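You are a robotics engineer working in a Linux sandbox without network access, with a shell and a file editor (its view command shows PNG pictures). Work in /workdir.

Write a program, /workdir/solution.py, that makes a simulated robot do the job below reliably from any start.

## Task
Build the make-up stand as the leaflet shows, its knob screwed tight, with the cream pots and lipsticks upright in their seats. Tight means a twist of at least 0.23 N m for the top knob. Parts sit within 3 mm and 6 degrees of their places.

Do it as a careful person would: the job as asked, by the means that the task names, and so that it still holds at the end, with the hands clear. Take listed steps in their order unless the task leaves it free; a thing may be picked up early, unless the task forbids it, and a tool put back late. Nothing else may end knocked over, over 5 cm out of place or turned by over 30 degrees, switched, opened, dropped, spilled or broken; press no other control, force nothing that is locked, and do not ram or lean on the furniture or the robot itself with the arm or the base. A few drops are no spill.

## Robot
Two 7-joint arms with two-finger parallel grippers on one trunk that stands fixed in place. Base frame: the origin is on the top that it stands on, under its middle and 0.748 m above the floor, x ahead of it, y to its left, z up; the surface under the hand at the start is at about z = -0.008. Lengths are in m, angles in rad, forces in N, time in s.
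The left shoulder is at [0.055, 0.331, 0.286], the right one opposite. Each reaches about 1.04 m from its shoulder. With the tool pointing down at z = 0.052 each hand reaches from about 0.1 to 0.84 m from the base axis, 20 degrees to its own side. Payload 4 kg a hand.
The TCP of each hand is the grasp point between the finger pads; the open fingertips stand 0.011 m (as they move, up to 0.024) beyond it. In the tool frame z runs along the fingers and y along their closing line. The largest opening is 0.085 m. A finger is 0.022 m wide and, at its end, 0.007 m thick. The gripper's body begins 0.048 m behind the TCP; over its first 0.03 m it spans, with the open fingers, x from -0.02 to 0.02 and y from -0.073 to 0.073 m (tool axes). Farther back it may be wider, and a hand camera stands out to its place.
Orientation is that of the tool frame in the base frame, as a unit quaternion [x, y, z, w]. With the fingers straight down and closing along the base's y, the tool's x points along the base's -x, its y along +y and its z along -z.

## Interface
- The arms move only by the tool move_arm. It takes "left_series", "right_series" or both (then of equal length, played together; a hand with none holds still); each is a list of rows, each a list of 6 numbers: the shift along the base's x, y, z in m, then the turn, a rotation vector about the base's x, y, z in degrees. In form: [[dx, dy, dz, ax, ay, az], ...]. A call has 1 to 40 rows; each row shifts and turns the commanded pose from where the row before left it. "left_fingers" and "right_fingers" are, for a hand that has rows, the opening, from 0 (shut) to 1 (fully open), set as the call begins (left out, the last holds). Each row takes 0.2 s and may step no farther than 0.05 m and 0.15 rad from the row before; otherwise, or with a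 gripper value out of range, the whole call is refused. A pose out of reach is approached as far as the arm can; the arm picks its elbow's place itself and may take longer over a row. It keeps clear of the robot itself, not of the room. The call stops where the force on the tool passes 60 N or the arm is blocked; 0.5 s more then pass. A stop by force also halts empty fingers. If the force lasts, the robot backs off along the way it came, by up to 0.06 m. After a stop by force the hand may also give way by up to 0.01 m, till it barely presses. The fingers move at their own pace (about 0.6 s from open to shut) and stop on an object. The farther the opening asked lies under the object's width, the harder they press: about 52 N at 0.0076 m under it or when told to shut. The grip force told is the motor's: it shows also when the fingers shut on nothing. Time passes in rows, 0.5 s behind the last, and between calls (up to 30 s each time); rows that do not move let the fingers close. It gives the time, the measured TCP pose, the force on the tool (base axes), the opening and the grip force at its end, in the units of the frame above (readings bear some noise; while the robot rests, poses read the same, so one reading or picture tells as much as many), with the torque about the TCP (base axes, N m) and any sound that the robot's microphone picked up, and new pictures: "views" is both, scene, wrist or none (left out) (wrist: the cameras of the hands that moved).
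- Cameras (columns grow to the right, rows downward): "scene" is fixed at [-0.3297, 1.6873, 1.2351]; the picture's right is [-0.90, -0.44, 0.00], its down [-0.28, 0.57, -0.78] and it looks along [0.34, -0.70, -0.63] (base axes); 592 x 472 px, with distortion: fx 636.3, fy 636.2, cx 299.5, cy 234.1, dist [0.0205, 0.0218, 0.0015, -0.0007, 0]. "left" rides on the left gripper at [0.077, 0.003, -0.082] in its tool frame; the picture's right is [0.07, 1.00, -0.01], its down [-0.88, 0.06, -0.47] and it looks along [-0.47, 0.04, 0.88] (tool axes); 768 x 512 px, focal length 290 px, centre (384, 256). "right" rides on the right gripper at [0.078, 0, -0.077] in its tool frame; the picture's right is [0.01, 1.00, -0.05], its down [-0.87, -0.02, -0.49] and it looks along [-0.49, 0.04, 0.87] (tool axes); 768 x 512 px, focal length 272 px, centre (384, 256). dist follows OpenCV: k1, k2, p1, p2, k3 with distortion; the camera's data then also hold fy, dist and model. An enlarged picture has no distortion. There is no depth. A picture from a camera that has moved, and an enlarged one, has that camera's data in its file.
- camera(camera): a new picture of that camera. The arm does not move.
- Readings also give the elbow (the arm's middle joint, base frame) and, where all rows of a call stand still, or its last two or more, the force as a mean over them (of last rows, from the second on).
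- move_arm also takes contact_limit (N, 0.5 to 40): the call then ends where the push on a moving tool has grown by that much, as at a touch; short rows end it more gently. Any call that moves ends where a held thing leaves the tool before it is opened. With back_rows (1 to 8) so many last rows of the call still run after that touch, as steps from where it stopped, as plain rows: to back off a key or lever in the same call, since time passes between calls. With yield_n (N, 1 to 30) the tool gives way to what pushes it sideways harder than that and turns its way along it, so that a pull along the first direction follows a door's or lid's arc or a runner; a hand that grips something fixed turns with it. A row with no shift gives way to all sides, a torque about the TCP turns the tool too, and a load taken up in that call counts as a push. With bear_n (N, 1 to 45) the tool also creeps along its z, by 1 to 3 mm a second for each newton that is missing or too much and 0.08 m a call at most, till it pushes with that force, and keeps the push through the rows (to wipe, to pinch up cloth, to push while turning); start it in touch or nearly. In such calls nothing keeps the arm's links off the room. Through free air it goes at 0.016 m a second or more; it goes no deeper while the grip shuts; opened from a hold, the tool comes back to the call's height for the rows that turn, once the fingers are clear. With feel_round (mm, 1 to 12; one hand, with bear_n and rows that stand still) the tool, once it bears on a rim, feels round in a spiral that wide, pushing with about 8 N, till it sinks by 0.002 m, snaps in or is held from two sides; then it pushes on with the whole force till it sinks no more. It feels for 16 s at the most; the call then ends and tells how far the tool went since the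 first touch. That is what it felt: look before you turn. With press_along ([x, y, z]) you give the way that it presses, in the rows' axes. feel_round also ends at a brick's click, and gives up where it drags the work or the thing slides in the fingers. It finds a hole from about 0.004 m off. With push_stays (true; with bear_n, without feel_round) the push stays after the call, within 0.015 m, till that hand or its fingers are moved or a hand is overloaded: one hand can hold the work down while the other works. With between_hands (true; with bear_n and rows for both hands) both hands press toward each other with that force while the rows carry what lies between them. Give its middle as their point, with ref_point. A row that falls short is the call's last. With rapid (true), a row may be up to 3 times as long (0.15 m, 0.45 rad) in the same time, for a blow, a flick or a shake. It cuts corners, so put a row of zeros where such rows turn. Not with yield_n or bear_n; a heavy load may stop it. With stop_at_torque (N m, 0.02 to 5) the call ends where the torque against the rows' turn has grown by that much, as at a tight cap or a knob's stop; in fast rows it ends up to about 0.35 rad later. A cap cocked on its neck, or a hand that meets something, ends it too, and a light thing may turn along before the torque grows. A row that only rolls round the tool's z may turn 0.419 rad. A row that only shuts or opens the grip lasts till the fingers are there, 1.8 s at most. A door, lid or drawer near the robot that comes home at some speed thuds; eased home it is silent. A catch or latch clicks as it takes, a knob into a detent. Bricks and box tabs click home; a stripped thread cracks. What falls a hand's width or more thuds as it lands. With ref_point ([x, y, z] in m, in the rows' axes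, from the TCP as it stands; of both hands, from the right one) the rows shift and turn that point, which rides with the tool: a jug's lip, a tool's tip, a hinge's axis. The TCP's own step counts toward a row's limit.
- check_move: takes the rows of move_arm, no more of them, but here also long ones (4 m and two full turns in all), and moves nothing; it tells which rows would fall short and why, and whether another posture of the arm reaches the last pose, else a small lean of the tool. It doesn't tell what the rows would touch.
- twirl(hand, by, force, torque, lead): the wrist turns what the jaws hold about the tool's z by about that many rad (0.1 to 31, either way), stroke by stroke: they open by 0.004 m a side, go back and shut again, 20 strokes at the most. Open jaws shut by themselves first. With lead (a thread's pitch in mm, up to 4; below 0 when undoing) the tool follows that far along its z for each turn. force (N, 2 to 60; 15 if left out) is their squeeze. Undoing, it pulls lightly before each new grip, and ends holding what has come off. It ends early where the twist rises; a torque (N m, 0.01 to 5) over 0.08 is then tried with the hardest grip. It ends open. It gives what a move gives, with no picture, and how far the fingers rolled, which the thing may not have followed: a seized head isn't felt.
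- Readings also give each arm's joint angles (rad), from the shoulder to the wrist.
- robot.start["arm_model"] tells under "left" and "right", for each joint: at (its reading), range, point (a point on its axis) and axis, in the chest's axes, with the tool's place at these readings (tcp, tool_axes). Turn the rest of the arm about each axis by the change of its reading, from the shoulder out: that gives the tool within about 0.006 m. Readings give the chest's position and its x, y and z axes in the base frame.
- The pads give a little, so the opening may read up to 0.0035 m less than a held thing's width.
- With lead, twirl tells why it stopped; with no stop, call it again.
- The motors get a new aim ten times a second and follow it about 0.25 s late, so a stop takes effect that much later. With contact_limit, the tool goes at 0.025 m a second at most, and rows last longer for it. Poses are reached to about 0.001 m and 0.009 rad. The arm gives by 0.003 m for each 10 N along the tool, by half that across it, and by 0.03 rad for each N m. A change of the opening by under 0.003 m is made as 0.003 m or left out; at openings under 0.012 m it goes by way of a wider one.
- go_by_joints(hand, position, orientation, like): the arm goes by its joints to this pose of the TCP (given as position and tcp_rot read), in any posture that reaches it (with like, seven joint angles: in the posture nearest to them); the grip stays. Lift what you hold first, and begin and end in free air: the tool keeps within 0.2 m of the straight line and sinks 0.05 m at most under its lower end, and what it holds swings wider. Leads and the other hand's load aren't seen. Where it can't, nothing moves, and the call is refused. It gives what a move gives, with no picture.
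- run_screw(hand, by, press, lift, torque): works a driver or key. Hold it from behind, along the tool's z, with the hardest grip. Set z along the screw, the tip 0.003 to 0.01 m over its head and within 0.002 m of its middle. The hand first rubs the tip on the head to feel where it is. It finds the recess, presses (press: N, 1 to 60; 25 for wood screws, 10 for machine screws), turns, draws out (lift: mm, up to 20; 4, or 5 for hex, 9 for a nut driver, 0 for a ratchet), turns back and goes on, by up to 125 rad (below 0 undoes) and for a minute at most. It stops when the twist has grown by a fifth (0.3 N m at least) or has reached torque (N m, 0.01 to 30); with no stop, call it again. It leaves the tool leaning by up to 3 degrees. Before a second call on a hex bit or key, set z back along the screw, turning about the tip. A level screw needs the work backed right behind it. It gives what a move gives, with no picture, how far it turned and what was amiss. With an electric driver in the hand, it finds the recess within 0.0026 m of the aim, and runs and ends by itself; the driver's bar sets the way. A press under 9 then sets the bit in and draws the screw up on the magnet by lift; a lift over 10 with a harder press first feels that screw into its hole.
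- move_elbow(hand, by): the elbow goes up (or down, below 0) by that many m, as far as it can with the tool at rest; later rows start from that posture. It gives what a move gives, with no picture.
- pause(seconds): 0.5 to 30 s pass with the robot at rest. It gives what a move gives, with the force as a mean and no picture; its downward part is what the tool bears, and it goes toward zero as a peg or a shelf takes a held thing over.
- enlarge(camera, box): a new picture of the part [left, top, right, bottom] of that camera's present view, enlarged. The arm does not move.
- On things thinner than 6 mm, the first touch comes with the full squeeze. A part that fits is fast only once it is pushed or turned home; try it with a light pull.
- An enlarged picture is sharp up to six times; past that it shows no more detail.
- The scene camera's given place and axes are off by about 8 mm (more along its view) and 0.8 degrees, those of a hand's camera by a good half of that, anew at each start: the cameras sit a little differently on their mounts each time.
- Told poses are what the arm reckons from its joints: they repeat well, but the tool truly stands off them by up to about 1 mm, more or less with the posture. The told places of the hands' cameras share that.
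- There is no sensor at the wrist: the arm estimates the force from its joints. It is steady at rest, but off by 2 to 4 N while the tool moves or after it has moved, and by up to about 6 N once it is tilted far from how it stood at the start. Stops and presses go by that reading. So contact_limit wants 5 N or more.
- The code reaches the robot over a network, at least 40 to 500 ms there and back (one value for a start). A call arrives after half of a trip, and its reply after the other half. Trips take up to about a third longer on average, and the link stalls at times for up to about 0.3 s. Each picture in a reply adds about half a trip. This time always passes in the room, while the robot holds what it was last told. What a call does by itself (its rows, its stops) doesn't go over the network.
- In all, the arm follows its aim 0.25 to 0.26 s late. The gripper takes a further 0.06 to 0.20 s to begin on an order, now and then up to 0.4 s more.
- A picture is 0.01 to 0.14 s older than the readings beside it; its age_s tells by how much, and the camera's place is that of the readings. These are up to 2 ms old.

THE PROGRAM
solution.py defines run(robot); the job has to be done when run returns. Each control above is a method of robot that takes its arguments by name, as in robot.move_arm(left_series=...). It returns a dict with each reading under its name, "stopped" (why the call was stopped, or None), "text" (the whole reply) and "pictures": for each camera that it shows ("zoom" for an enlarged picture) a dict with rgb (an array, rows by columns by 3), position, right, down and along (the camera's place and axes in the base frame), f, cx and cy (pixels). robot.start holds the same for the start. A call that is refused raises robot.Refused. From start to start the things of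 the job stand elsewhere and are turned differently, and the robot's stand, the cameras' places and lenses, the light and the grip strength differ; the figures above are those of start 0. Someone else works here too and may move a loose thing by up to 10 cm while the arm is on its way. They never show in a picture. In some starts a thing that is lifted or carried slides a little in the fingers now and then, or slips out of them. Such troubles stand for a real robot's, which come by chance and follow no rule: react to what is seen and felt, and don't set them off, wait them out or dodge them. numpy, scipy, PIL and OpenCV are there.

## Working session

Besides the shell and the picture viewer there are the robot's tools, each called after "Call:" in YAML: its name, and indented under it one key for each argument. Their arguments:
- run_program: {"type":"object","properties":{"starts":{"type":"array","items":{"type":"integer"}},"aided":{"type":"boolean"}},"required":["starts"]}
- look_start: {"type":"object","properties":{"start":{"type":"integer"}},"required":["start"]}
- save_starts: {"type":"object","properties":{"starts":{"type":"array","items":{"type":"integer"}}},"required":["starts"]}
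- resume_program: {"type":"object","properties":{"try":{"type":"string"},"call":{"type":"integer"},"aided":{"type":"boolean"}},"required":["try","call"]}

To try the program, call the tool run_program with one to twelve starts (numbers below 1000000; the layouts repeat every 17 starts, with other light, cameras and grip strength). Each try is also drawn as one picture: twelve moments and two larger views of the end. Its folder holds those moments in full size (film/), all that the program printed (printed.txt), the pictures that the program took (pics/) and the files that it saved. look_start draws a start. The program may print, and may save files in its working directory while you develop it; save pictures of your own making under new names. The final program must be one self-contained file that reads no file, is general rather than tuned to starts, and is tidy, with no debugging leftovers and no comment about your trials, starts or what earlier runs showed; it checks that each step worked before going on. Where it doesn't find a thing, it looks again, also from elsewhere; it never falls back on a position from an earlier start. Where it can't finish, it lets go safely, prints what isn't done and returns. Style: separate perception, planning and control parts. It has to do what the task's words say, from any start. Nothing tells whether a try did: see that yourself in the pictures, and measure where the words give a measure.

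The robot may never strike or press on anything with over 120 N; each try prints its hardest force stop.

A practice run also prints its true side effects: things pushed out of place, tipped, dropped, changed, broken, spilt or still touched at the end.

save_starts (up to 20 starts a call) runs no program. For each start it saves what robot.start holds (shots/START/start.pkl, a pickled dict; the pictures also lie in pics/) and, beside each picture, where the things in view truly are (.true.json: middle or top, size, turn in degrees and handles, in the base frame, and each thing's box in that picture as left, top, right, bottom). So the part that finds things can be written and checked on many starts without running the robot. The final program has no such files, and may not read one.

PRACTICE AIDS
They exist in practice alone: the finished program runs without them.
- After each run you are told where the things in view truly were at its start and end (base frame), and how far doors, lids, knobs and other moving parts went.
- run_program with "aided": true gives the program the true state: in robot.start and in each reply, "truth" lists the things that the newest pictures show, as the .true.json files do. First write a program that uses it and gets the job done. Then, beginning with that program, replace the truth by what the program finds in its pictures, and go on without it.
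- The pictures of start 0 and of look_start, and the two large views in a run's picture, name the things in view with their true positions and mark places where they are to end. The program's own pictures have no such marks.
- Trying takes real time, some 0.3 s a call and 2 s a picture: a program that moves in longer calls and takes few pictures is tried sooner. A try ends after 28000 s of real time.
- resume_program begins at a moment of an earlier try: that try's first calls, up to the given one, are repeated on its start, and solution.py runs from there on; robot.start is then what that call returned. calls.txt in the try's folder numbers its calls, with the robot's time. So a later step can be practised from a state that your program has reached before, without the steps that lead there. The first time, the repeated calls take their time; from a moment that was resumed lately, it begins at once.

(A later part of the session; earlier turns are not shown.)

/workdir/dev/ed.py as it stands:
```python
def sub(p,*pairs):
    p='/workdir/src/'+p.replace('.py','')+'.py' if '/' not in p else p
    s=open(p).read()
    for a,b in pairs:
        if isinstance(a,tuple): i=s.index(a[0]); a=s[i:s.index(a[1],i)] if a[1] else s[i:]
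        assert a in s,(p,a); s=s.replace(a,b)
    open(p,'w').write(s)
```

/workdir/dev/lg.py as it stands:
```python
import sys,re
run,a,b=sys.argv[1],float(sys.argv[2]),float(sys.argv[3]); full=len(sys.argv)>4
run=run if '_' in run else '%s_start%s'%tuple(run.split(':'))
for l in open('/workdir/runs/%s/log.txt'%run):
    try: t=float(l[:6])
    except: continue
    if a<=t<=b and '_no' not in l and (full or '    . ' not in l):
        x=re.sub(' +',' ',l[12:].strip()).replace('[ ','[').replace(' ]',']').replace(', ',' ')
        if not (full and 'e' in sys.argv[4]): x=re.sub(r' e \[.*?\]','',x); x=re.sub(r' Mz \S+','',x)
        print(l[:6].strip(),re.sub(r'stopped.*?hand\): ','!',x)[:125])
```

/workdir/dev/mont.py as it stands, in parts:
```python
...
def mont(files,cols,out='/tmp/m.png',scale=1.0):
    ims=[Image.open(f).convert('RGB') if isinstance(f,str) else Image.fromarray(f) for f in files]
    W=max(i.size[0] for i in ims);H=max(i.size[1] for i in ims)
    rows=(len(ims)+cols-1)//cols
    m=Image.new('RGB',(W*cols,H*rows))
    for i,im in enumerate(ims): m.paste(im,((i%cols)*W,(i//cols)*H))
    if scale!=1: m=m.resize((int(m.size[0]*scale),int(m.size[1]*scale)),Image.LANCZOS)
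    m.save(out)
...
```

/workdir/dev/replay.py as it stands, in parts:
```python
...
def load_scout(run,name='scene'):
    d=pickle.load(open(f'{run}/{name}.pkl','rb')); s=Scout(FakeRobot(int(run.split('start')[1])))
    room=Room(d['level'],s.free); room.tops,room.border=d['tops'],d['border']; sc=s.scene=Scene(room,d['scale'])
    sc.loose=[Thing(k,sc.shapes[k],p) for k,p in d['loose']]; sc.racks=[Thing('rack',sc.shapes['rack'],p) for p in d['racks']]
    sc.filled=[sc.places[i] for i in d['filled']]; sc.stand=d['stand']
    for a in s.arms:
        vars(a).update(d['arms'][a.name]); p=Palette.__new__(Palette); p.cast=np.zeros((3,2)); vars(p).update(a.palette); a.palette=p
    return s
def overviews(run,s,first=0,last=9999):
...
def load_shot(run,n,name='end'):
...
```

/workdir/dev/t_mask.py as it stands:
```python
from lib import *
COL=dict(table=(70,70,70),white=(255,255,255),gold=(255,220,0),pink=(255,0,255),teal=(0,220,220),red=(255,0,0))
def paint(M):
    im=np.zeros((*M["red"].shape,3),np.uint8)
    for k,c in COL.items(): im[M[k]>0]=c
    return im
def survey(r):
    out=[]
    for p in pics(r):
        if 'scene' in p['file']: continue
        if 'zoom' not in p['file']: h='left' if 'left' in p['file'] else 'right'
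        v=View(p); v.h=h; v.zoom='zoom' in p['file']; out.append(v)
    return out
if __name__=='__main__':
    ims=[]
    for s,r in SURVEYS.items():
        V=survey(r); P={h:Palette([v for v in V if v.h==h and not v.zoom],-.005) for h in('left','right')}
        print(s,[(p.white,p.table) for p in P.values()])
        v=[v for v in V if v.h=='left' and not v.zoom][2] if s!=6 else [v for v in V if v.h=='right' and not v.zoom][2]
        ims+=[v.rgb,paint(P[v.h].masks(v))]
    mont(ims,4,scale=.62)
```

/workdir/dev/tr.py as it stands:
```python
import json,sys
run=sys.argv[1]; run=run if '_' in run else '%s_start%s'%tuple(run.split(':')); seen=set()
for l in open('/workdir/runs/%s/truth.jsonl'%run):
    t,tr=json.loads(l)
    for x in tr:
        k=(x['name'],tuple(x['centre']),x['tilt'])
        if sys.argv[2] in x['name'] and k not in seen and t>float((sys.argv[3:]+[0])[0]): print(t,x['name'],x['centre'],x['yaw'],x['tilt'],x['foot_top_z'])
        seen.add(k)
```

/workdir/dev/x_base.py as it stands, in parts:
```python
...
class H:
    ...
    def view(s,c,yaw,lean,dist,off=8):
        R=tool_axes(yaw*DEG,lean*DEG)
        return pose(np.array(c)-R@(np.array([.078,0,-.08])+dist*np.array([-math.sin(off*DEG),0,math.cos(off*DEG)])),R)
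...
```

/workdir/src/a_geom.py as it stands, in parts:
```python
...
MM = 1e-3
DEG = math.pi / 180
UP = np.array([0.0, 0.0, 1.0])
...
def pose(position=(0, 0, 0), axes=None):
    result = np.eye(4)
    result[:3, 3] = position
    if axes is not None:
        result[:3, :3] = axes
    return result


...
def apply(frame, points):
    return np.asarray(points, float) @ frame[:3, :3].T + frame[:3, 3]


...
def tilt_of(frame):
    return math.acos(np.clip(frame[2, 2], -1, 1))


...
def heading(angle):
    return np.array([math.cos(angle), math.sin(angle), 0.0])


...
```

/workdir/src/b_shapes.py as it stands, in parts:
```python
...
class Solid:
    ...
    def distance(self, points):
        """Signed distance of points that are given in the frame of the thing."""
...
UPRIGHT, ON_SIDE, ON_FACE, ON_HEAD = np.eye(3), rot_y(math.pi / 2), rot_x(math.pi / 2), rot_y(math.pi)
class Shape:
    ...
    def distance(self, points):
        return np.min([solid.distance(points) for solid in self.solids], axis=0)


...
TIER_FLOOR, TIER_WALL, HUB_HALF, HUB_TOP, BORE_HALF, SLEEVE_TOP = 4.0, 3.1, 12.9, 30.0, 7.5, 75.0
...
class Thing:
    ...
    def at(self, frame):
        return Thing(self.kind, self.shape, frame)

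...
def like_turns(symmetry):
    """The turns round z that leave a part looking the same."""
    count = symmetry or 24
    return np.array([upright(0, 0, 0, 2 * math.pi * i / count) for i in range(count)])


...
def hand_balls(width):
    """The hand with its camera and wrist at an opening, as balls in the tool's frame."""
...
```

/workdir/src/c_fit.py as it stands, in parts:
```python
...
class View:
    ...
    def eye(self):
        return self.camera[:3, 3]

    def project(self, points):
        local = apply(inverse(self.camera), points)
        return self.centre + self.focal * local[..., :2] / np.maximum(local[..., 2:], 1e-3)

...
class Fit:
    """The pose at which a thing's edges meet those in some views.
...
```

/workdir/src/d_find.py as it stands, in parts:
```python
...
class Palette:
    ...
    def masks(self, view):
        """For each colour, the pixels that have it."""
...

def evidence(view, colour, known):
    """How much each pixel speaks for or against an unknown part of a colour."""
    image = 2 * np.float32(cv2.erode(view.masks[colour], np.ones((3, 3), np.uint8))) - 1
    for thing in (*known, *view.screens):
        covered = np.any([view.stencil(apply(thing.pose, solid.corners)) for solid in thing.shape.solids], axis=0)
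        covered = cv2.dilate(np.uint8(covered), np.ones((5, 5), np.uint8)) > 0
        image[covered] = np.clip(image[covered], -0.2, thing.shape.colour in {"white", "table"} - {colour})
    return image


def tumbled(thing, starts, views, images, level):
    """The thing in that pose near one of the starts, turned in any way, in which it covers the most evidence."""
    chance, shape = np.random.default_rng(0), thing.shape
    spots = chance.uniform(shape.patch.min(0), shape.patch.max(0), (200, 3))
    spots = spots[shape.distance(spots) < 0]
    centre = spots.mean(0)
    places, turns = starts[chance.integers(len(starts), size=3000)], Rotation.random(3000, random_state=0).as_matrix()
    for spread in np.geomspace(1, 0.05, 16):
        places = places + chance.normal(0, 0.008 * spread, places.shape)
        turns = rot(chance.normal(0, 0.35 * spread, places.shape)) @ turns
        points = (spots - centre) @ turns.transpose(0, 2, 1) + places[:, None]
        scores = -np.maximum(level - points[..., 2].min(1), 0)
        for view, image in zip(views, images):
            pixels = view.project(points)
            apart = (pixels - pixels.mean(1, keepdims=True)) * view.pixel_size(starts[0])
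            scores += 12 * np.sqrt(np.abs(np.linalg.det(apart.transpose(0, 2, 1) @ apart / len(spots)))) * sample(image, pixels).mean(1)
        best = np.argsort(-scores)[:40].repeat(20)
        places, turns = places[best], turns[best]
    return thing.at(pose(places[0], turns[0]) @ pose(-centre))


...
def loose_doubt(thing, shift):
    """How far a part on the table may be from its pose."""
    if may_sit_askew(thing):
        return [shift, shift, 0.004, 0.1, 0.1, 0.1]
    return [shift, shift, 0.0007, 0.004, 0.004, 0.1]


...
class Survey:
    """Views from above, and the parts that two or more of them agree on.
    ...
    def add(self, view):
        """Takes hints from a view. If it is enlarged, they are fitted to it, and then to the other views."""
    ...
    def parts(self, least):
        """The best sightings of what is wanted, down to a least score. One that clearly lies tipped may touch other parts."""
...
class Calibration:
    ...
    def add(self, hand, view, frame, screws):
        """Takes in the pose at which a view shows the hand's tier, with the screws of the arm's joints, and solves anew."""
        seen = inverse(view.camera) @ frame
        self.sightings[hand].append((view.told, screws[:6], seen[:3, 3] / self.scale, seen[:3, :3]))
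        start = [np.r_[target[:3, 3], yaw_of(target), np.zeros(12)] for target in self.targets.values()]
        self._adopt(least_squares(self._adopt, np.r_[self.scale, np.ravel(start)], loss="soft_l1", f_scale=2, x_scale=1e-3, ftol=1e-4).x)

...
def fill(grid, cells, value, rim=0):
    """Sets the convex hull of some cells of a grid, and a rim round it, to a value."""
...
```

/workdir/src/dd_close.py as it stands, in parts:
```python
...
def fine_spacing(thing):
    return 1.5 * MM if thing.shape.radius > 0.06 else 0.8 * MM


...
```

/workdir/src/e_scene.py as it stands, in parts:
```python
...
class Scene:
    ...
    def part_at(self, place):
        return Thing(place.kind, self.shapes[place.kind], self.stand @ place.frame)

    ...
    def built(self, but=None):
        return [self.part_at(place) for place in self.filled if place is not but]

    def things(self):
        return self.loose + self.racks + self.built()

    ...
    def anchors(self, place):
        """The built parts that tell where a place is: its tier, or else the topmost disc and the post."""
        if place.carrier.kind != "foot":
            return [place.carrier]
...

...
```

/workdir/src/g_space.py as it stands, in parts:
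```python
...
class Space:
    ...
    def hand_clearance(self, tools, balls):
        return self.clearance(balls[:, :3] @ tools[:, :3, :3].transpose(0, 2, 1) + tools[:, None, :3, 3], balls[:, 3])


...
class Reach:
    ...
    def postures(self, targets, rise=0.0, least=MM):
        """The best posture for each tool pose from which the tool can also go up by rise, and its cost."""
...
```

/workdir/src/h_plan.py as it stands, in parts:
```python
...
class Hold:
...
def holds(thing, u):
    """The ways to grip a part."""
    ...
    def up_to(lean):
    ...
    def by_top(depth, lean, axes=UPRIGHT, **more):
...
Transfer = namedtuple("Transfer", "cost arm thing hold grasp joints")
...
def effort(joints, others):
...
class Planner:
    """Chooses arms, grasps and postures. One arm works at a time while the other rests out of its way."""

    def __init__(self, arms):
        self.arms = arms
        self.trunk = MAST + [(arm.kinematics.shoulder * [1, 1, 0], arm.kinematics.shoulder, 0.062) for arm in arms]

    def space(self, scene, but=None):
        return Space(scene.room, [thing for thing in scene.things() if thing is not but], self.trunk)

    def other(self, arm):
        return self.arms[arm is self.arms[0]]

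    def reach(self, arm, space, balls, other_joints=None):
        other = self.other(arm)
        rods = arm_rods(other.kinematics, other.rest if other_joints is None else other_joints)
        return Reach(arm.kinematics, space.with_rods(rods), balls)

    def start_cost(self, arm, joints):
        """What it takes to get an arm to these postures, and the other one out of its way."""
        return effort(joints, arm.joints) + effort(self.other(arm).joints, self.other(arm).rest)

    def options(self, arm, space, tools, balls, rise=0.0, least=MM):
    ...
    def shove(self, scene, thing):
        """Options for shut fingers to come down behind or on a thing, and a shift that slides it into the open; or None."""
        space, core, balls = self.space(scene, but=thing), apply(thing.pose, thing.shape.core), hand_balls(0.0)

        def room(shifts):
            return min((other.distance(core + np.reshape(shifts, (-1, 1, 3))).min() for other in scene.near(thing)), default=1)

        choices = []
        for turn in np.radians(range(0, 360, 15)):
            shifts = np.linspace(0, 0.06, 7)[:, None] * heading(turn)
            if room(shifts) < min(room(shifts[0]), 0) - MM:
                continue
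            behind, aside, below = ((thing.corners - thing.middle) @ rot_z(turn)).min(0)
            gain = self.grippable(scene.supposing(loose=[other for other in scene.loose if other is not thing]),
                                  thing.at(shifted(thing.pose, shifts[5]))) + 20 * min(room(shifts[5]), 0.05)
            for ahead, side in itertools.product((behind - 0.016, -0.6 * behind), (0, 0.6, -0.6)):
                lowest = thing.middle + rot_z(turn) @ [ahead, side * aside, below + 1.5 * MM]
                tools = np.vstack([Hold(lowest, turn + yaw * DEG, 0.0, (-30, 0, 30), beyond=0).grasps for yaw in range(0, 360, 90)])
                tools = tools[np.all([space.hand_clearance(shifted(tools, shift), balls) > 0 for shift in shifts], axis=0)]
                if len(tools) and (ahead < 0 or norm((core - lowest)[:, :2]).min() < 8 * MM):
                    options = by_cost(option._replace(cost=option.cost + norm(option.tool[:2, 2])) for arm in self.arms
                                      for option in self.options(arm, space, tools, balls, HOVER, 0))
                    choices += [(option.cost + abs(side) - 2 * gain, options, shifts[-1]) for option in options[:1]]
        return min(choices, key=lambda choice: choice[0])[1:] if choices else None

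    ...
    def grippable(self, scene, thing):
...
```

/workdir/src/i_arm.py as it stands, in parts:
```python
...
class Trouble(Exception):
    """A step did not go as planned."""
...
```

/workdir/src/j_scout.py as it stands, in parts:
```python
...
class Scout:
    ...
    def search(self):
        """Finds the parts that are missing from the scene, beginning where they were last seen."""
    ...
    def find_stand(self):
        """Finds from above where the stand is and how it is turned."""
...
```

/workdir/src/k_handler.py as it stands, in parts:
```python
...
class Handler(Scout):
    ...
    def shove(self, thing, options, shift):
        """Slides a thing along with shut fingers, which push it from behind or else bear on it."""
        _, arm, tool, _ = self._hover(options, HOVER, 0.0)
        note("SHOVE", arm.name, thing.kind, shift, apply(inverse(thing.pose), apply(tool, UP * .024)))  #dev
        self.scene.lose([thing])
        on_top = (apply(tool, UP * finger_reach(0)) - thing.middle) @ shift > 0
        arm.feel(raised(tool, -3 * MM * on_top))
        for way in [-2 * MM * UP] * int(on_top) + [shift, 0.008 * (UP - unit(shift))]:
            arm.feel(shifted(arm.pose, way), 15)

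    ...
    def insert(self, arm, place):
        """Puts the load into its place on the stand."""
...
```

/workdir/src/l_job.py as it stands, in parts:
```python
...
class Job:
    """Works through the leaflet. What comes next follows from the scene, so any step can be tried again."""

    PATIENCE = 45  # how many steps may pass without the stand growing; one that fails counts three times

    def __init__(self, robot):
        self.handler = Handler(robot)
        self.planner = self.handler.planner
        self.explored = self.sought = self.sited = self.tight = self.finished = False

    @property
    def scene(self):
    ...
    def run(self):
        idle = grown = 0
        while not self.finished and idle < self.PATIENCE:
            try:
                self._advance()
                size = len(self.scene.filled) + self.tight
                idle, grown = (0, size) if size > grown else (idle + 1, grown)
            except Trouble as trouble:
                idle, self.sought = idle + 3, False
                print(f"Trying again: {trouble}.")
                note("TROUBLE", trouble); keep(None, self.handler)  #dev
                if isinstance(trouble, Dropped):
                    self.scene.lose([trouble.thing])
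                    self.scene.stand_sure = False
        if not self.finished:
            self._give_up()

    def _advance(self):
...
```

View /tmp/m.png

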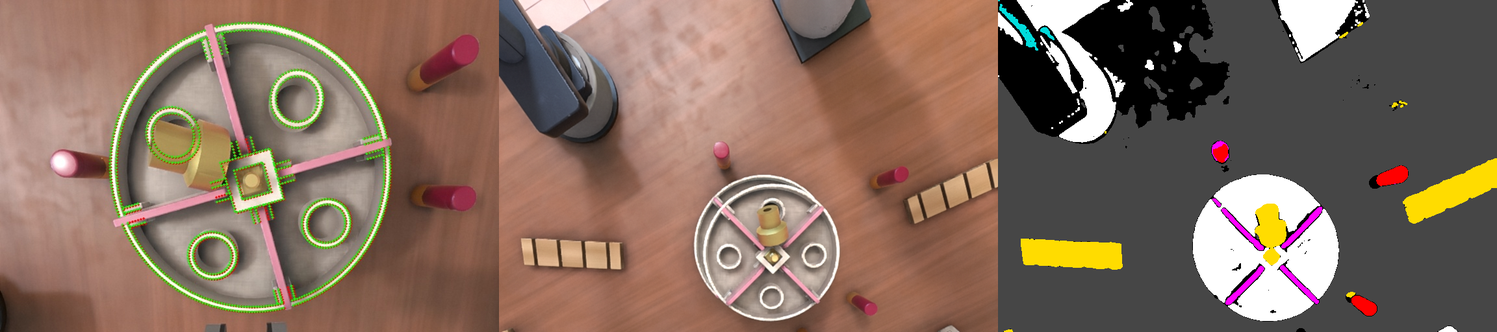

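```bash
cd /workdir/dev && cat > tmp.py <<'EOF'
from ed import sub
sub('d_find',(('def evidence','def tumbled'),'''def evidence(view, colour, known):
    """How much each pixel of a view from above speaks for or against an unknown part of a colour.

    Where a known thing is, it speaks little against it, and not at all for it if that thing may show the colour.
    """
    alike = {"gold": ("teal", "red", "table", "white or gold"), "pink": ("red",), "red": ("pink",), "teal": ()}
    alike = (colour, "black", *alike.get(colour, ("white", "white or gold")))
    least, most = (np.full(view.size[::-1], value, np.float32) for value in (-1, 1))
    pieces = [(apply(thing.pose, solid.corners), thing) for thing in (*known, *view.screens) for solid in thing.shape.solids]
    for corners, thing in sorted(pieces, key=lambda piece: piece[0][:, 2].max()):
        cells = np.clip(view.project(corners), -1e4, 1e4)[:, ::-1]
        fill(least, cells, -0.2, rim=2)
        fill(most, cells, float(thing.shape.colour not in alike), rim=2)
    return np.clip(2 * np.float32(cv2.erode(view.masks[colour], np.ones((3, 3), np.uint8))) - 1, least, most)


'''))
sub('k_handler',('[-2 * MM * UP] * int(on_top)','[-4.5 * MM * UP] * int(on_top)'))
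sub('h_plan',('(behind - 0.016, -0.6 * behind), (0, 0.6, -0.6)','(behind - 0.016, -0.2 * behind, -0.6 * behind), (0, 0.6, -0.6)'),
('''    """Chooses arms, grasps and postures. One arm works at a time while the other rests out of its way."""

    def __init__(self, arms):
        self.arms = arms
''','''    """Chooses arms, grasps and postures. One arm works at a time while the other rests out of its way.

    variety is how much chance adds to the costs, so that what has failed is not done again in just the same way.
    """

    def __init__(self, arms):
        self.arms, self.variety, self.chance = arms, 0.0, np.random.default_rng(0)
'''),
('''        return effort(joints, arm.joints) + effort(self.other(arm).joints, self.other(arm).rest)
''','''        other = self.other(arm)
        return effort(joints, arm.joints) + effort(other.joints, other.rest) + self.variety * self.chance.random(joints.shape[:-1])
'''))
sub('l_job',('''            try:
                self._advance()
''','''            self.planner.variety = 0.15 * max(idle - 8, 0)
            try:
                self._advance()
'''),('PATIENCE = 45','PATIENCE = 60'))
EOF
python tmp.py; cat > tmp.py <<'EOF'
from replay import *
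r='/workdir/runs/030_start27'; s=load_scout(r,'trouble9'); sc=s.scene
V=overviews(r,s,1117,1135); S=Survey(sc.shapes,sc.room.level,Counter(knob=1),sc.things())
for v in V[:8]:
    t0=time.time(); S.add(v); print(os.path.basename(v.file),v.eye.round(2),'%.1f'%(time.time()-t0),len(S.single),len(S.strays),[(round(q,2),t.middle,round(tilt_of(t.pose)/DEG)) for q,t in S.sightings if q>.4])
r='/workdir/runs/030_start21'; F=sorted(glob.glob(r+'/pics/*.png'),key=lambda f:int(os.path.basename(f).split('_')[0]))
mont([F[-1],F[-2],sorted(glob.glob(r+'/film/*'))[-1]],3,scale=.7)
EOF
python tmp.py; cd ..; python dev/tr.py 030:21 "small" 500 | cut -c1-150; python dev/lg.py 030:21 600 626 f | cut -c1-150
```

```text
1118_right.png [0.25 0.1  0.43] 0.0 0 0 []
1119_zoom.png [0.25 0.1  0.43] 0.0 0 1 []
1121_right.png [0.35 0.2  0.43] 0.0 0 1 []
1122_zoom.png [0.35 0.2  0.43] 1.3 0 0 [(np.float64(0.4), array([0.273, 0.127, 0.144]), 6), (np.float64(0.42), array([0.273, 0.127, 0.144]), 6)]
1124_right.png [0.25 0.3  0.43] 0.0 0 0 [(np.float64(0.4), array([0.273, 0.127, 0.144]), 6), (np.float64(0.42), array([0.273, 0.127, 0.144]), 6)]
1125_zoom.png [0.25 0.3  0.43] 1.0 4 0 [(np.float64(0.4), array([0.273, 0.127, 0.144]), 6), (np.float64(0.42), array([0.273, 0.127, 0.144]), 6)]
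1129_left.png [0.3  0.6  0.52] 0.1 4 0 [(np.float64(0.4), array([0.273, 0.127, 0.144]), 6), (np.float64(0.42), array([0.273, 0.127, 0.144]), 6)]
1130_zoom.png [0.3  0.6  0.52] 0.2 4 1 [(np.float64(0.4), array([0.273, 0.127, 0.144]), 6), (np.float64(0.42), array([0.273, 0.127, 0.144]), 6)]
622.7 small tier [0.342, -0.029, 0.131] 37.0 67 [0.029, 0.233]
601.5 . r [319. -34.2 241.1] F [0.0 -1.4 -1.1] w 29.7 g 0.0
604.7 . r [535.9 -295.6 312.6] F [0.5 0.9 1.9] w 29.7 g 0.0
606.3 . r [535.1 -296.2 113.2] F [2.2 0.1 2.6] w 29.7 g 0.1
607.6 . r [534.9 -296.3 113.3] F [1.9 -0.1 2.3] w 33.7 g 0.1
607.6 FIT 089 find small tier q 0.93 w 0.91 n 1137 [0.8 1.8 0.1 -0.2 -0.1 0.1]
609.2 . r [536.8 -294.5 61.1] F [-0.5 0.7 1.8] w 33.7 g 0.0
609.2 FIT 090 find small tier q 0.91 w 0.89 n 939 [0.2 -0. -0.1 -0.2 -0. 0.]
610.4 . r [535.6 -293.7 54.3] F [0.4 0.7 1.9] w 33.7 g 0.1
611.5 . r [535.9 -295.1 43.2] F [0.2 1.2 3.1] w 33.7 g 0.0
613.1 . r [535.8 -295. 43.1] F [0.0 1.7 2.2] w 25.7 g 46.9
614.3 . r [535.5 -294.6 82.5] F [0.8 2.8 -0.7] w 25.7 g 46.9
614.3 INSERT right small tier 11
616.4 . r [536.1 -294.9 243.5] F [0.1 -1.4 -0.4] w 25.7 g 47.7
619.2 . r [327.1 -22. 241.5] F [0.5 -0.1 1.1] w 15.2 g 0.0 !the held thing left the tool; the commanded pose is n
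619.2 TROUBLE the small tier slipped out of the fingers
621.7 . r [370.8 -43.6 371.] F [0.0 0.9 1.3] w 18.5 g 0.1
622.7 . r [370.8 -43.5 370.9] F [0.0 0.9 1.3] w 14.5 g 0.1
625.0 . r [370.7 -43.3 230.6] F [0.2 -0.2 2.3] w 14.5 g 0.2
625.0 FIT 091 stand large tier q 0.43 w 0.35 n 1309 [0.4 -0.6 -0.4 -0.2 -0.2 3.1]
625.0 TROUBLE the stand is not to be seen
```

View /tmp/m.png

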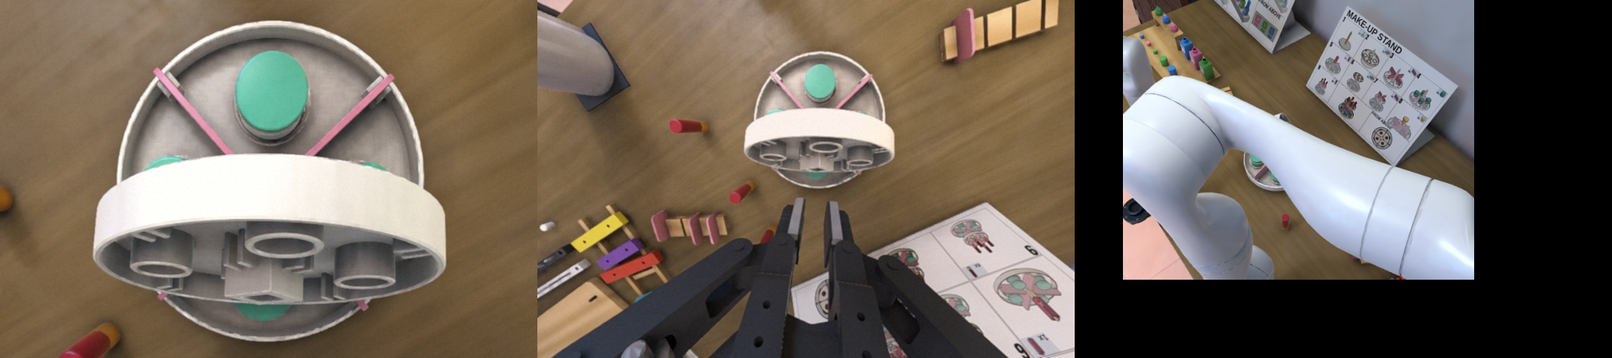

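```bash
cd /workdir && for r in runs/02[3-9]_* runs/030_*; do [ -f $r/log.txt ] && awk -v r=${r#runs/} '/PICK/{n++} /DROPPING/{d=1} /SLID/{s=s" | "n":"prev} /TROUBLE.*slipped/{if(!d)s=s" | "n":OUT "$5$6; d=0} {m=$0; sub(/.*slid /,"",m); sub(/ q .*\[/," ",m); split(m,a," +"); k=(a[2]~/^[a-z]/); prev=a[1] (k?a[2]:"") " " a[4+k]} END{if(s)print r, n, s}' $r/log.txt; done | cut -c1-260; grep -h "PICK.*small tier" -A12 runs/02[3-9]_*/log.txt runs/030*/log.txt | grep -B1 INSERT | grep -o "w [0-9]*\." | sort | uniq -c
```

```text
024_start203 20  | 17:OUT shortdivider | 18:OUT shortdivider
024_start204 7  | 6:OUT longdivider
024_start205 9  | 2:OUT potslipped | 9:OUT potslipped
026_start215 16  | 12:OUT shortdivider | 13:OUT shortdivider
026_start219 18  | 3:OUT longdivider
027_start2 6  | 3:largetier -1.6 | 6:OUT longdivider
028_start3 7  | 4:OUT longdivider
030_start19 20  | 2:largetier -7.5 | 4:OUT longdivider | 8:pot -4.8 | 14:OUT sleeveslipped
030_start20 30  | 2:largetier -10.3 | 6:OUT longdivider | 15:sleeve -6.7 | 15:sleeve 6.4 | 17:smalltier -3.6 | 22:shortdivider -12. | 30:OUT shortdivider
030_start21 13  | 13:OUT smalltier
030_start27 27  | 1:largetier -10. | 3:OUT longdivider | 12:sleeve -0.5
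      8 w 0.
      1 w 25.
      1 w 26.
      1 w 28.
```

```bash
cd /workdir && cat dev/slides.py | head -20; python dev/slides.py 2>&1 | cut -c1-220 | tail -32
```

```text
import sys,re,glob
for run in sorted(glob.glob('/workdir/runs/%s_*'%sys.argv[1])):
    try: L=open(run+'/log.txt').read().split('\n')
    except: continue
    k=9; out=[]; tries={}
    for l in L:
        x=re.sub(' +',' ',l[12:].strip())
        if x.startswith('PICK'): k=0; n=0
        if x.startswith('FIT') and ' held ' in x: k+=1; st=x
        if x.startswith('FIT') and ' slid ' in x and k<=2:
            v=[float(a) for a in re.search(r'\[(.*?)\]',x).group(1).split()]
            if max(map(abs,v[:3]))>1.6 or max(map(abs,v[3:]))>2.5: out.append('   %s %d %s | was %s'%(l[:6],k,x[4:],re.search(r'q \S+ w \S+',st).group(0)))
        if x.startswith('DOWN'): n+=1
        if x.startswith('LEFT') or 'does not go' in x: kd=x.split(' off')[0][5:] if x[0]=='L' else 'X'; tries.setdefault(''.join(w[:2] for w in kd.split()),[]).append(n)
    print(run[-3:],' '.join('%s:%s'%(k,','.join(map(str,v))) for k,v in tries.items())); print(*out,sep='\n',end='\n' if out else '')
Traceback (most recent call last):
  File "/workdir/dev/slides.py", line 2, in <module>
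    for run in sorted(glob.glob('/workdir/runs/%s_*'%sys.argv[1])):
                                                     ~~~~~~~~^^^
IndexError: list index out of range
```

```bash
cd /workdir && for r in 024 026; do python dev/slides.py $r 2>&1 | cut -c1-120 | awk '/^   /{print;next}{printf "%s ", $1}' | head -30; done
```

```text
200 201 202     552.3 2 116 slid long divider q 0.98 w 0.98 n 122 [ 1. 4.3 5.3 3.2 -0.9 0.4] | was q 0.90 w 0.77
    677.0 1 156 slid long divider q 0.96 w 0.94 n 126 [-3.6 0.9 -0.2 -0.8 -5.2 0.2] | was q 0.79 w 0.34
203    1073.9 1 140 slid short divider q 0.94 w 0.92 n 99 [-3.8 0.3 -5.3 -0.1 6.3 -0.1] | was q 0.71 w 0.31
204     347.6 1 030 slid large tier q 0.84 w 0.79 n 1398 [-0.1 0.3 -2.3 -0.2 -0.3 -0.2] | was q 0.76 w 0.58
205     692.1 1 045 slid long divider q 0.97 w 0.97 n 189 [ 0. 0.3 -1.8 0.1 0.6 -0.2] | was q 0.95 w 0.66
    701.3 2 048 slid long divider q 0.92 w 0.92 n 190 [-0.2 -0.2 1.9 1. -0.4 -0. ] | was q 0.87 w 0.66
206     535.4 1 024 slid large tier q 0.84 w 0.76 n 1193 [ 0.3 -0.4 -2.3 0.3 -0.8 0. ] | was q 0.64 w 0.58
    594.6 1 034 slid long divider q 0.96 w 0.95 n 148 [ 4.6 -0.6 5.9 -0.1 0.5 -0. ] | was q 0.88 w 0.70
207 208 209     314.7 2 024 slid large tier q 0.88 w 0.73 n 1049 [-0.2 -0.4 -2.2 0. -0.3 0.1] | was q 0.63 w 0.45
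    626.7 2 118 slid large tier q 0.87 w 0.80 n 1042 [-0.3 -0.3 -3.7 0.4 0.3 0.1] | was q 0.24 w 0.17
210 211 212     470.2 1 064 slid pot q 1.00 w 1.00 n 237 [-2.2 0.5 -1. 0.6 0.1 0. ] | was q 0.97 w 0.78
    517.8 1 072 slid pot q 1.00 w 1.00 n 120 [ 1.2 1. -1.9 2.1 -2. -0. ] | was q 0.74 w 0.65
    720.2 2 120 slid short divider q 1.00 w 1.00 n 97 [-0. -0.6 -3.7 3.3 0.3 -0. ] | was q 0.90 w 0.17
213     250.5 1 028 slid long divider q 0.94 w 0.94 n 148 [-1.4 -0.1 4.4 0.4 3.3 -0.2] | was q 0.84 w 0.66
    296.3 2 039 slid long divider q 0.95 w 0.75 n 157 [ 0.5 -1.4 -0.2 4.9 3.3 -0.1] | was q 0.86 w 0.11
    380.5 2 058 slid long divider q 1.00 w 1.00 n 116 [-1.1 -0.5 -8.4 -8.4 13.2 -0.2] | was q 0.85 w 0.13
    476.9 2 081 slid long divider q 0.92 w 0.91 n 168 [ 0.4 0.5 -2.7 -0.5 1.3 -0.1] | was q 0.84 w 0.20
    609.9 1 109 slid pot q 0.98 w 0.96 n 258 [-4.5 4.6 -0.1 -0.2 0.5 0. ] | was q 0.45 w 0.21
214     195.4 2 024 slid large tier q 0.86 w 0.74 n 985 [-0.5 1.1 -4. -0.4 0.8 0.3] | was q 0.31 w 0.22
215 216 217     623.0 1 123 slid short divider q 0.96 w 0.95 n 114 [-0.9 -0.2 1. 0.1 4.1 -0.3] | was q 0.97 w 0.60
218     290.2 2 039 slid long divider q 0.98 w 0.85 n 136 [-0.2 1.3 1.3 -3.7 1.7 0.2] | was q 0.95 w 0.65
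    510.9 1 083 slid pot q 0.99 w 0.96 n 273 [-0.6 -0.1 -2. 0.4 0.8 -0. ] | was q 0.73 w 0.71
    739.0 1 137 slid knob q 0.93 w 0.86 n 129 [ 0.1 0.8 -2.2 1. -0.2 -0. ] | was q 0.59 w 0.47
219 220 221     413.7 2 058 slid long divider q 0.96 w 0.96 n 99 [ 3.2 -0.2 -1.8 -0.4 4.1 0.3] | was q 0.96 w 0.51
    456.4 2 066 slid long divider q 0.98 w 0.98 n 58 [-9.1 0.1 -2.5 0.1 -1.2 0.3] | was q 0.78 w 0.78
    868.5 1 147 slid short divider q 0.98 w 0.89 n 112 [-0.6 -0.3 2.8 0.2 -0. -0.1] | was q 0.97 w 0.67
    878.2 2 150 slid short divider q 0.99 w 0.99 n 105 [-0.2 -1.9 -0.4 6.6 0.1 0.1] | was q 0.97 w 0.67
227 
```

```bash
cd /workdir && for r in 030_start19 030_start27 024_start206 026_start214; do grep -h -A14 "PICK.*large tier" runs/$r/log.txt | tail -8 | sed 's/  */ /g' | cut -c1-120; echo; done; grep -h "held large" runs/02[79]*/log.txt runs/030*/log.txt | awk '{printf "%s ", $9}'
```

```text
 273.7 67.3 . l [359.5 565.8 60.5] e [ 0.1 -0.1 0.3] F [-1.0, -0.3, 2.3] w 14.0 g 0.0 Mz 0.07 
 275.4 67.3 . l [359.1 566.1 32.6] e [-0.1 -0.1 -0.1] F [-0.2, -0.3, 2.1] w 14.0 g 0.0 Mz 0.03 
 276.6 67.3 . l [359.2 566.1 32.9] e [ 0. -0.1 0.2] F [-1.4, -1.8, 1.2] w 2.0 g 60.1 Mz -0.12 
 277.8 67.3 . l [359.5 566.8 73.1] e [0.3 0.6 0.4] F [0.2, -2.3, -2.0] w 2.0 g 60.4 Mz -0.21 
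 277.8 67.3 INSERT left large tier 1
 281.6 67.5 . l [359.1 566.4 432.8] e [-0.1 0.2 0.1] F [-1.3, -0.8, -1.6] w 2.0 g 59.9 Mz -0.19 
 285.2 67.5 . l [321.3 214.1 395.9] e [-0.4 0.3 0.4] F [-1.2, 0.1, -1.2] w 2.5 g 61.1 Mz 0.03 
 287.3 67.5 . l [322.3 214.4 235.2] e [0.2 1. 0. ] F [-1.3, -0.7, -1.5] w 2.5 g 59.8 Mz 0.03 

 323.6 110.3 FIT 018 find large tier q 0.91 w 0.89 n 1186 [-0.1 -0. -0.1 -0.1 -0.1 0. ]
 325.1 110.3 . l [641.9 465.8 50.6] e [-0.1 -0.6 0.1] F [-1.8, -1.9, 2.4] w 13.9 g 0.0 Mz -0.17 
 326.8 110.3 . l [642.3 466.5 26.7] e [-0.6 -0.4 -0.3] F [-2.7, -0.8, 1.6] w 13.9 g 0.2 Mz 0.00 
 327.9 110.3 . l [642.2 466.5 26.5] e [-0.7 -0.4 -0.5] F [-2.7, -1.0, 1.4] w 2.0 g 90.9 Mz -0.01 
 329.4 110.3 . l [642.8 467.3 67.2] e [-0.1 0.4 0.2] F [-3.2, -1.7, -1.2] w 2.0 g 90.6 Mz -0.11 
 329.4 110.3 INSERT left large tier 1
 332.7 110.5 . l [643.3 466.7 345.9] e [ 0.4 -0.2 -1.1] F [-2.3, -0.6, -2.1] w 2.0 g 90.8 Mz -0.09 
 336.8 110.5 . l [348.2 37.6 377.7] e [0.5 0. 0.3] F [-1.3, -1.9, 0.5] w 2.0 g 90.5 Mz -0.02 

 530.8 136.7 . l [544.6 531.4 49.8] e [ 0.2 -0.2 -0.5] F [0.2, 0.1, 1.6] w 14.0 g 0.2 Mz 0.30 
 532.4 136.7 . l [544.5 531.8 32.8] e [-0.1 -0.2 -0.3] F [-0.2, -0.9, 2.0] w 14.0 g 0.2 Mz 0.34 
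 533.9 136.7 . l [544.7 532.1 33.2] e [0.1 0.1 0.1] F [-1.0, -0.6, 1.4] w 1.9 g 91.1 Mz 0.37 
 535.4 136.7 . l [545. 532.6 73.4] e [0.4 0.6 0.3] F [0.7, -1.0, -5.7] w 1.9 g 90.9 Mz -0.05 
 535.4 136.9 FIT 023 held large tier q 0.64 w 0.58 n 1185 [ 0.3 -0.4 -2. 0.6 -0.2 -0. ]
 535.4 137.6 FIT 024 slid large tier q 0.84 w 0.76 n 1193 [ 0.3 -0.4 -2.3 0.3 -0.8 0. ]
 535.4 137.6 INSERT left large tier 1
 539.8 137.8 . l [545.2 531.8 273.4] e [ 0.6 -0.2 0.3] F [-0.5, 0.0, -4.0] w 1.9 g 91.2 Mz -0.02 

 176.5 44.8 . l [460.7 411.7 26.1] e [ 0.2 0.2 -0.5] F [1.5, 0.0, 0.2] w 13.7 g 0.1 Mz 0.16 
 177.7 44.8 . l [460.7 411.7 26.4] e [ 0.2 0.2 -0.2] F [1.5, 0.2, 0.3] w 2.0 g 30.3 Mz 0.15 
 178.9 44.8 . l [460.6 411.9 66.5] e [ 0.1 0.4 -0.1] F [1.7, -0.3, 0.0] w 2.0 g 31.2 Mz 0.01 
 178.9 45.0 FIT 019 held large tier q 0.83 w 0.77 n 954 [ 0.1 -0.3 -0.3 0.3 0.3 -0.2]
 178.9 45.6 FIT 020 slid_no large tier q 0.83 w 0.77 n 955 [ 0.1 -0.3 -0.3 0.3 0.3 -0.2]
 178.9 45.6 INSERT left large tier 1
 183.6 45.7 . l [460.5 411.6 426.7] e [-0. 0.1 0.1] F [0.2, -0.6, -0.8] w 2.0 g 30.8 Mz -0.12 
 186.5 45.7 . l [391.7 183. 420.8] e [-0.2 -0.7 0.2] F [1.6, 0.4, -0.7] w 2.0 g 30.8 Mz 0.00 

0.82 0.78 0.89 0.87 0.56 0.83 0.94 0.92 0.77 0.75 0.68 0.69 0.08 0.80 0.11 0.80 0.91 0.88 0.14 0.86 0.70 0.74 
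```

```bash
cd /workdir && for f in runs/02[3-9]_*/log.txt runs/030*/log.txt; do grep -A1 "INSERT.*small tier" $f | grep -o "w [0-9]*\." | tr '\n' ' '; done; echo; python - <<'EOF'
import sys; sys.path.insert(0,'dev')
from replay import *
s,v,t,o,f=load_shot('/workdir/runs/030_start20',24)
cv2.imwrite('/tmp/m.png',cv2.resize(v.rgb[240:512,130:500,::-1],None,fx=2.5,fy=2.5))
EOF
```

```text
w 25. w 25. w 24. w 25. w 26. w 25. w 24. w 24. w 25. w 25. w 28. w 23. w 24. w 25. w 25. w 25. w 26. w 28. w 25. w 25. w 25. 
```

```bash
cd /workdir && for r in runs/02[3-9]_* runs/030_*; do [ -f $r/log.txt ] && awk -v r=${r#runs/} '/DROPPING/{d=1} /   \. /{if($0~/ g [0-9][0-9]/ && !h){t0=$1;h=1} if($0~/ g 0\./ && $0!~/left the/)h=0; pp=pt; pt=$1; p=$0} /TROUBLE.*slipped/{if(!d){sub(/.* w /,"w ",p); print r,$5,$6,"since grip",pp-t0,pt-t0,substr(p,1,70)}; d=0;h=0}' $r/log.txt; done
```

```text
024_start203 short divider since grip 0 1.6 w 0.0 g 66.1 Mz -0.02 stopped in row 3 (left hand): the held thing lef
024_start203 short divider since grip 4.4 6.4 w 0.0 g 66.3 Mz 0.04 stopped (left hand): the held thing left the tool
024_start204 long divider since grip 1.7 4.6 w 0.0 g 53.0 Mz 0.02 stopped in row 4 (left hand): the held thing left
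024_start205 pot slipped since grip 72 74.6 w 42.0 g 4.3 Mz 0.22 stopped in row 1 (right hand): the held thing lef
024_start205 pot slipped since grip 80.3 82.1 w 43.5 g 1.7 Mz 0.13 stopped in row 1 (left hand): the held thing left
026_start215 short divider since grip 0 1.3 w 0.0 g 50.6 Mz 0.09 stopped in row 3 (right hand): the held thing lef
026_start215 short divider since grip 2.9 4.4 w 0.0 g 49.9 Mz 0.00 stopped (right hand): the held thing left the too
026_start219 long divider since grip 1.3 3.1 w 0.0 g 15.8 Mz -0.12  heard: thud
027_start2 long divider since grip 0 1.5 w 0.0 g 36.7 Mz 0.33 stopped in row 3 (left hand): the held thing left
028_start3 long divider since grip 1.3 2.8 w 37.2 g 0.0 Mz 0.09 stopped in row 5 (right hand): the held thing lef
030_start19 long divider since grip 0 1.3 w 0.0 g 53.0 Mz -0.15 stopped in row 3 (left hand): the held thing lef
030_start19 sleeve slipped since grip 2.7 5.4 w 14.7 g 0.0 Mz 0.05 stopped (right hand): the held thing left the too
030_start20 long divider since grip 0 1.6 w 0.0 g 26.9 Mz -0.09 stopped in row 3 (right hand): the held thing le
030_start20 short divider since grip 0 1.5 w 0.0 g 26.7 Mz -0.09 stopped in row 3 (left hand): the held thing lef
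030_start21 small tier since grip 3.3 6.1 w 15.2 g 0.0 Mz 0.13 stopped (right hand): the held thing left the too
030_start27 long divider since grip 0 1.4 w 0.0 g 76.9 Mz -0.17 stopped in row 3 (left hand): the held thing lef
```

```bash
cd /workdir/dev && cat > tmp.py <<'EOF'
from ed import sub
sub('b_shapes',('''        self.flip = pose(''','''        self.tinted_from = 0.0 if patch is None else patch[:, 2].min()
        self.flip = pose('''))
sub('d_find',('''    spots = chance.uniform(shape.patch.min(0), shape.patch.max(0), (200, 3))
    spots = spots[shape.distance(spots) < 0]
''','''    spots = chance.uniform((*-shape.half, shape.tinted_from), (*shape.half, shape.height), (1000, 3))
    spots = spots[shape.distance(spots) < 0][:200]
'''))
sub('h_plan',('max(width + 0.008, 0.016), plunge','max(width + 0.008, LOOKING_WIDTH), plunge'),
('''        rim, lowest = shape.radius - TIER_WALL * u / 2, TIER_FLOOR * u + 3.5 * MM
        ways = [Hold(heading(turn * DEG) * rim + UP * lowest, (turn + side) * DEG, TIER_WALL * u, up_to(20), beyond=4 * MM, cost=1)
                for turn in (22.5, 67.5) for side in (-90, 90)]
        by_hub = Hold(UP * (HUB_TOP - 8.3) * u, 0, 2 * HUB_HALF * u, up_to(10), beyond=3 * MM)
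        return ways + [by_hub] * (kind == "small tier")
''','''        rim, lowest, small = shape.radius - TIER_WALL * u / 2, TIER_FLOOR * u + 2.5 * MM, kind == "small tier"
        ways = [Hold(heading(turn * DEG) * rim + UP * lowest, (turn + side) * DEG, TIER_WALL * u, up_to(10 if small else 20), beyond=4 * MM)
                for turn in (17, 73) for side in (-90, 90)]
        return ways + [Hold(UP * (HUB_TOP - 8.3) * u, 0, 2 * HUB_HALF * u, up_to(10), beyond=3 * MM, cost=3)] * small
'''),
('''        others = [by_top(30, 50, axes, cost=0.5) for axes in (ON_SIDE, ON_HEAD)]
''','''        others = [by_top(30, 50, axes, cost=0.5) for axes in (ON_SIDE, ON_HEAD)] + [by_top(shape.half[0] / u + 4, 50, ON_SIDE, cost=1.5)]
'''),
('''class Hold:''','''HOVER = 0.07  # how far above a grip the hand stops to look
LOOKING_WIDTH = 0.014  # an opening at which the fingers hide little
STRADDLING_WIDTH, STRADDLING_WAY = 0.016, 0.035  # the opening at which, and the way by which, they go over a divider


class Hold:'''),
('''NO_TRANSFER = Transfer(np.inf, *[None] * 5)
HOVER = 0.07  # how far above a grip the hand stops to look
LOOKING_WIDTH = 0.014  # an opening at which the fingers hide little
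STRADDLING_WIDTH, STRADDLING_WAY = 0.016, 0.035  # the opening at which, and the way by which, they go over a divider
''','''NO_TRANSFER = Transfer(np.inf, *[None] * 5)
'''))
sub('e_scene',('(anchor is self.post and not turns)\n','(anchor is self.post and (not turns or fit.count < 40))\n'))
sub('j_scout',('scene.part_at(anchors[0]), scene.built(but=anchors[0])','scene.part_at(anchors[0]), scene.built(but=anchors[0]) + scene.loose'),
('''        anchors = scene.anchors(scene.knob_place)
''','''        anchors, before = scene.anchors(scene.knob_place), scene.stand
'''),
('''                raise Trouble("the stand is not to be seen")''','''                scene.stand = before if anchor is anchors[0] else scene.stand
                raise Trouble("the stand is not to be seen")'''),
('''        scene = self.scene
        survey = Survey(''','''        scene = self.scene
        if scene.filled and not scene.stand_sure:
            with contextlib.suppress(Trouble):  # what is missing may cover it
                self.find_stand()
        survey = Survey('''))
sub('l_job',('''        elif scene.filled and not scene.stand_sure:
            handler.find_stand()
''',''),('''        elif handler.loads:
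''','''        elif scene.filled and not scene.stand_sure:
            handler.find_stand()
        elif handler.loads:
'''))
EOF
python tmp.py; cat > tmp.py <<'EOF'
from replay import *
r='/workdir/runs/030_start27'; s=load_scout(r,'trouble9'); sc=s.scene
V=overviews(r,s,1117,1135); S=Survey(sc.shapes,sc.room.level,Counter(knob=1),sc.things())
for v in V[:6]:
    t0=time.time(); S.add(v); print(os.path.basename(v.file),v.eye.round(2),'%.1f'%(time.time()-t0),len(S.single),len(S.strays),[(round(q,2),t.middle,round(tilt_of(t.pose)/DEG)) for q,t in S.sightings if q>.4])
t=S.parts(.4)[0]; sc.loose=[x for x in sc.loose if x.kind!='knob']+[t]; P=s.planner; sp=P.space(sc,but=t)
for h in holds(t,sc.unit):
    tools=(t.pose@like_turns(0)@h.grasps[:,None]).reshape(-1,4,4); print(sp.hand_clearance(tools,hand_balls(h.opening)).max())
print(P.grippable(sc,t), P.shove(sc,t) is not None)
import re
for run in sorted(glob.glob('/workdir/runs/030_start2[078]')):
    for l in open(run+'/log.txt'):
        m=re.search(r'FIT (\d+) find \w+ divider q (\S+) w (\S+) n (\d+)',l)
        if m and last:
            try: s,v,t,o,f=load_shot(run,int(m[1]))
            except Exception as e: continue
            R=[Fit(t.at(p),[v.before,v],loose_doubt(t,.003),o,spacing=fine_spacing(t)) for p in (f,f@t.shape.flip)]
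            print(m[1],'%.0f'%(tilt_of(f)/DEG),' '.join('%.2f/%.2f'%(x.quality,x.weakest) for x in R),end=' | ')
        last='FIT' not in l and (('PICK' in l) or globals().get('last'))
    print()
EOF
python tmp.py
```

```text
1118_right.png [0.25 0.1  0.43] 0.0 0 0 []
1119_zoom.png [0.25 0.1  0.43] 0.0 0 1 []
1121_right.png [0.35 0.2  0.43] 0.0 0 1 []
1122_zoom.png [0.35 0.2  0.43] 1.4 0 0 [(np.float64(0.94), array([0.268, 0.128, 0.147]), 111), (np.float64(0.5), array([0.286, 0.123, 0.146]), 86), (np.float64(0.94), array([0.268, 0.128, 0.147]), 111), (np.float64(0.44), array([0.285, 0.125, 0.146]), 75)]
1124_right.png [0.25 0.3  0.43] 0.0 0 0 [(np.float64(0.94), array([0.268, 0.128, 0.147]), 111), (np.float64(0.5), array([0.286, 0.123, 0.146]), 86), (np.float64(0.94), array([0.268, 0.128, 0.147]), 111), (np.float64(0.44), array([0.285, 0.125, 0.146]), 75)]
1125_zoom.png [0.25 0.3  0.43] 0.1 0 0 [(np.float64(0.94), array([0.268, 0.128, 0.147]), 111), (np.float64(0.5), array([0.286, 0.123, 0.146]), 86), (np.float64(0.94), array([0.268, 0.128, 0.147]), 111), (np.float64(0.44), array([0.285, 0.125, 0.146]), 75)]
-0.007
-0.0021216270243749023
-0.0030348666906356812
-0.000999999973922968
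False False
029 0 0.97/0.46 0.81/0.11 | 035 0 0.93/0.77 0.78/0.09 | 041 0 0.96/0.64 0.82/0.10 | 047 0 0.91/0.46 0.83/0.09 | 051 10 0.98/0.97 0.82/0.09 | 052 10 0.98/0.73 0.82/0.15 | 118 1 0.92/0.61 0.77/0.11 | 122 1 0.92/0.08 0.81/0.13 | 128 1 0.94/0.45 0.80/0.09 | 132 4 0.90/0.13 0.76/0.09 | 138 89 0.96/0.74 0.76/0.33 | 144 90 0.97/0.59 0.84/0.10 | 148 1 0.96/0.59 0.84/0.09 | 152 1 0.84/0.32 0.79/0.09 | 168 88 0.89/0.56 0.77/0.49 | 172 90 0.85/0.11 0.74/0.09 | 176 0 0.98/0.65 0.87/0.30 | 
025 0 0.98/0.91 0.80/0.09 | 031 0 0.92/0.84 0.82/0.11 | 035 0 0.97/0.63 0.84/0.09 | 041 0 0.96/0.91 0.85/0.10 | 047 0 0.96/0.91 0.83/0.11 | 102 1 0.76/0.13 0.57/0.24 | 106 0 0.92/0.83 0.78/0.10 | 113 9 0.97/0.54 0.80/0.24 | 117 1 0.95/0.59 0.76/0.11 | 123 0 0.95/0.37 0.79/0.10 | 127 1 0.83/0.53 0.68/0.09 | 128 0 0.85/0.09 0.97/0.44 | 158 1 0.91/0.09 0.98/0.48 | 184 91 0.93/0.50 0.76/0.52 | 188 90 0.87/0.36 0.81/0.09 | 
026 0 0.96/0.93 0.79/0.09 | 032 0 0.99/0.90 0.83/0.09 | 038 0 1.00/0.92 0.85/0.09 | 044 0 0.97/0.55 0.84/0.10 | 102 0 0.95/0.58 0.79/0.09 | 106 0 1.00/1.00 0.76/0.32 | 112 0 0.93/0.24 0.75/0.09 | 116 0 0.98/0.62 0.74/0.09 | 122 0 0.96/0.16 0.78/0.11 | 126 0 0.88/0.11 0.95/0.10 | 132 91 0.93/0.76 0.80/0.41 | 136 89 0.98/0.77 0.76/0.24 | 140 90 0.97/0.27 0.84/0.09 | 144 1 0.98/0.96 0.86/0.09 | 
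```

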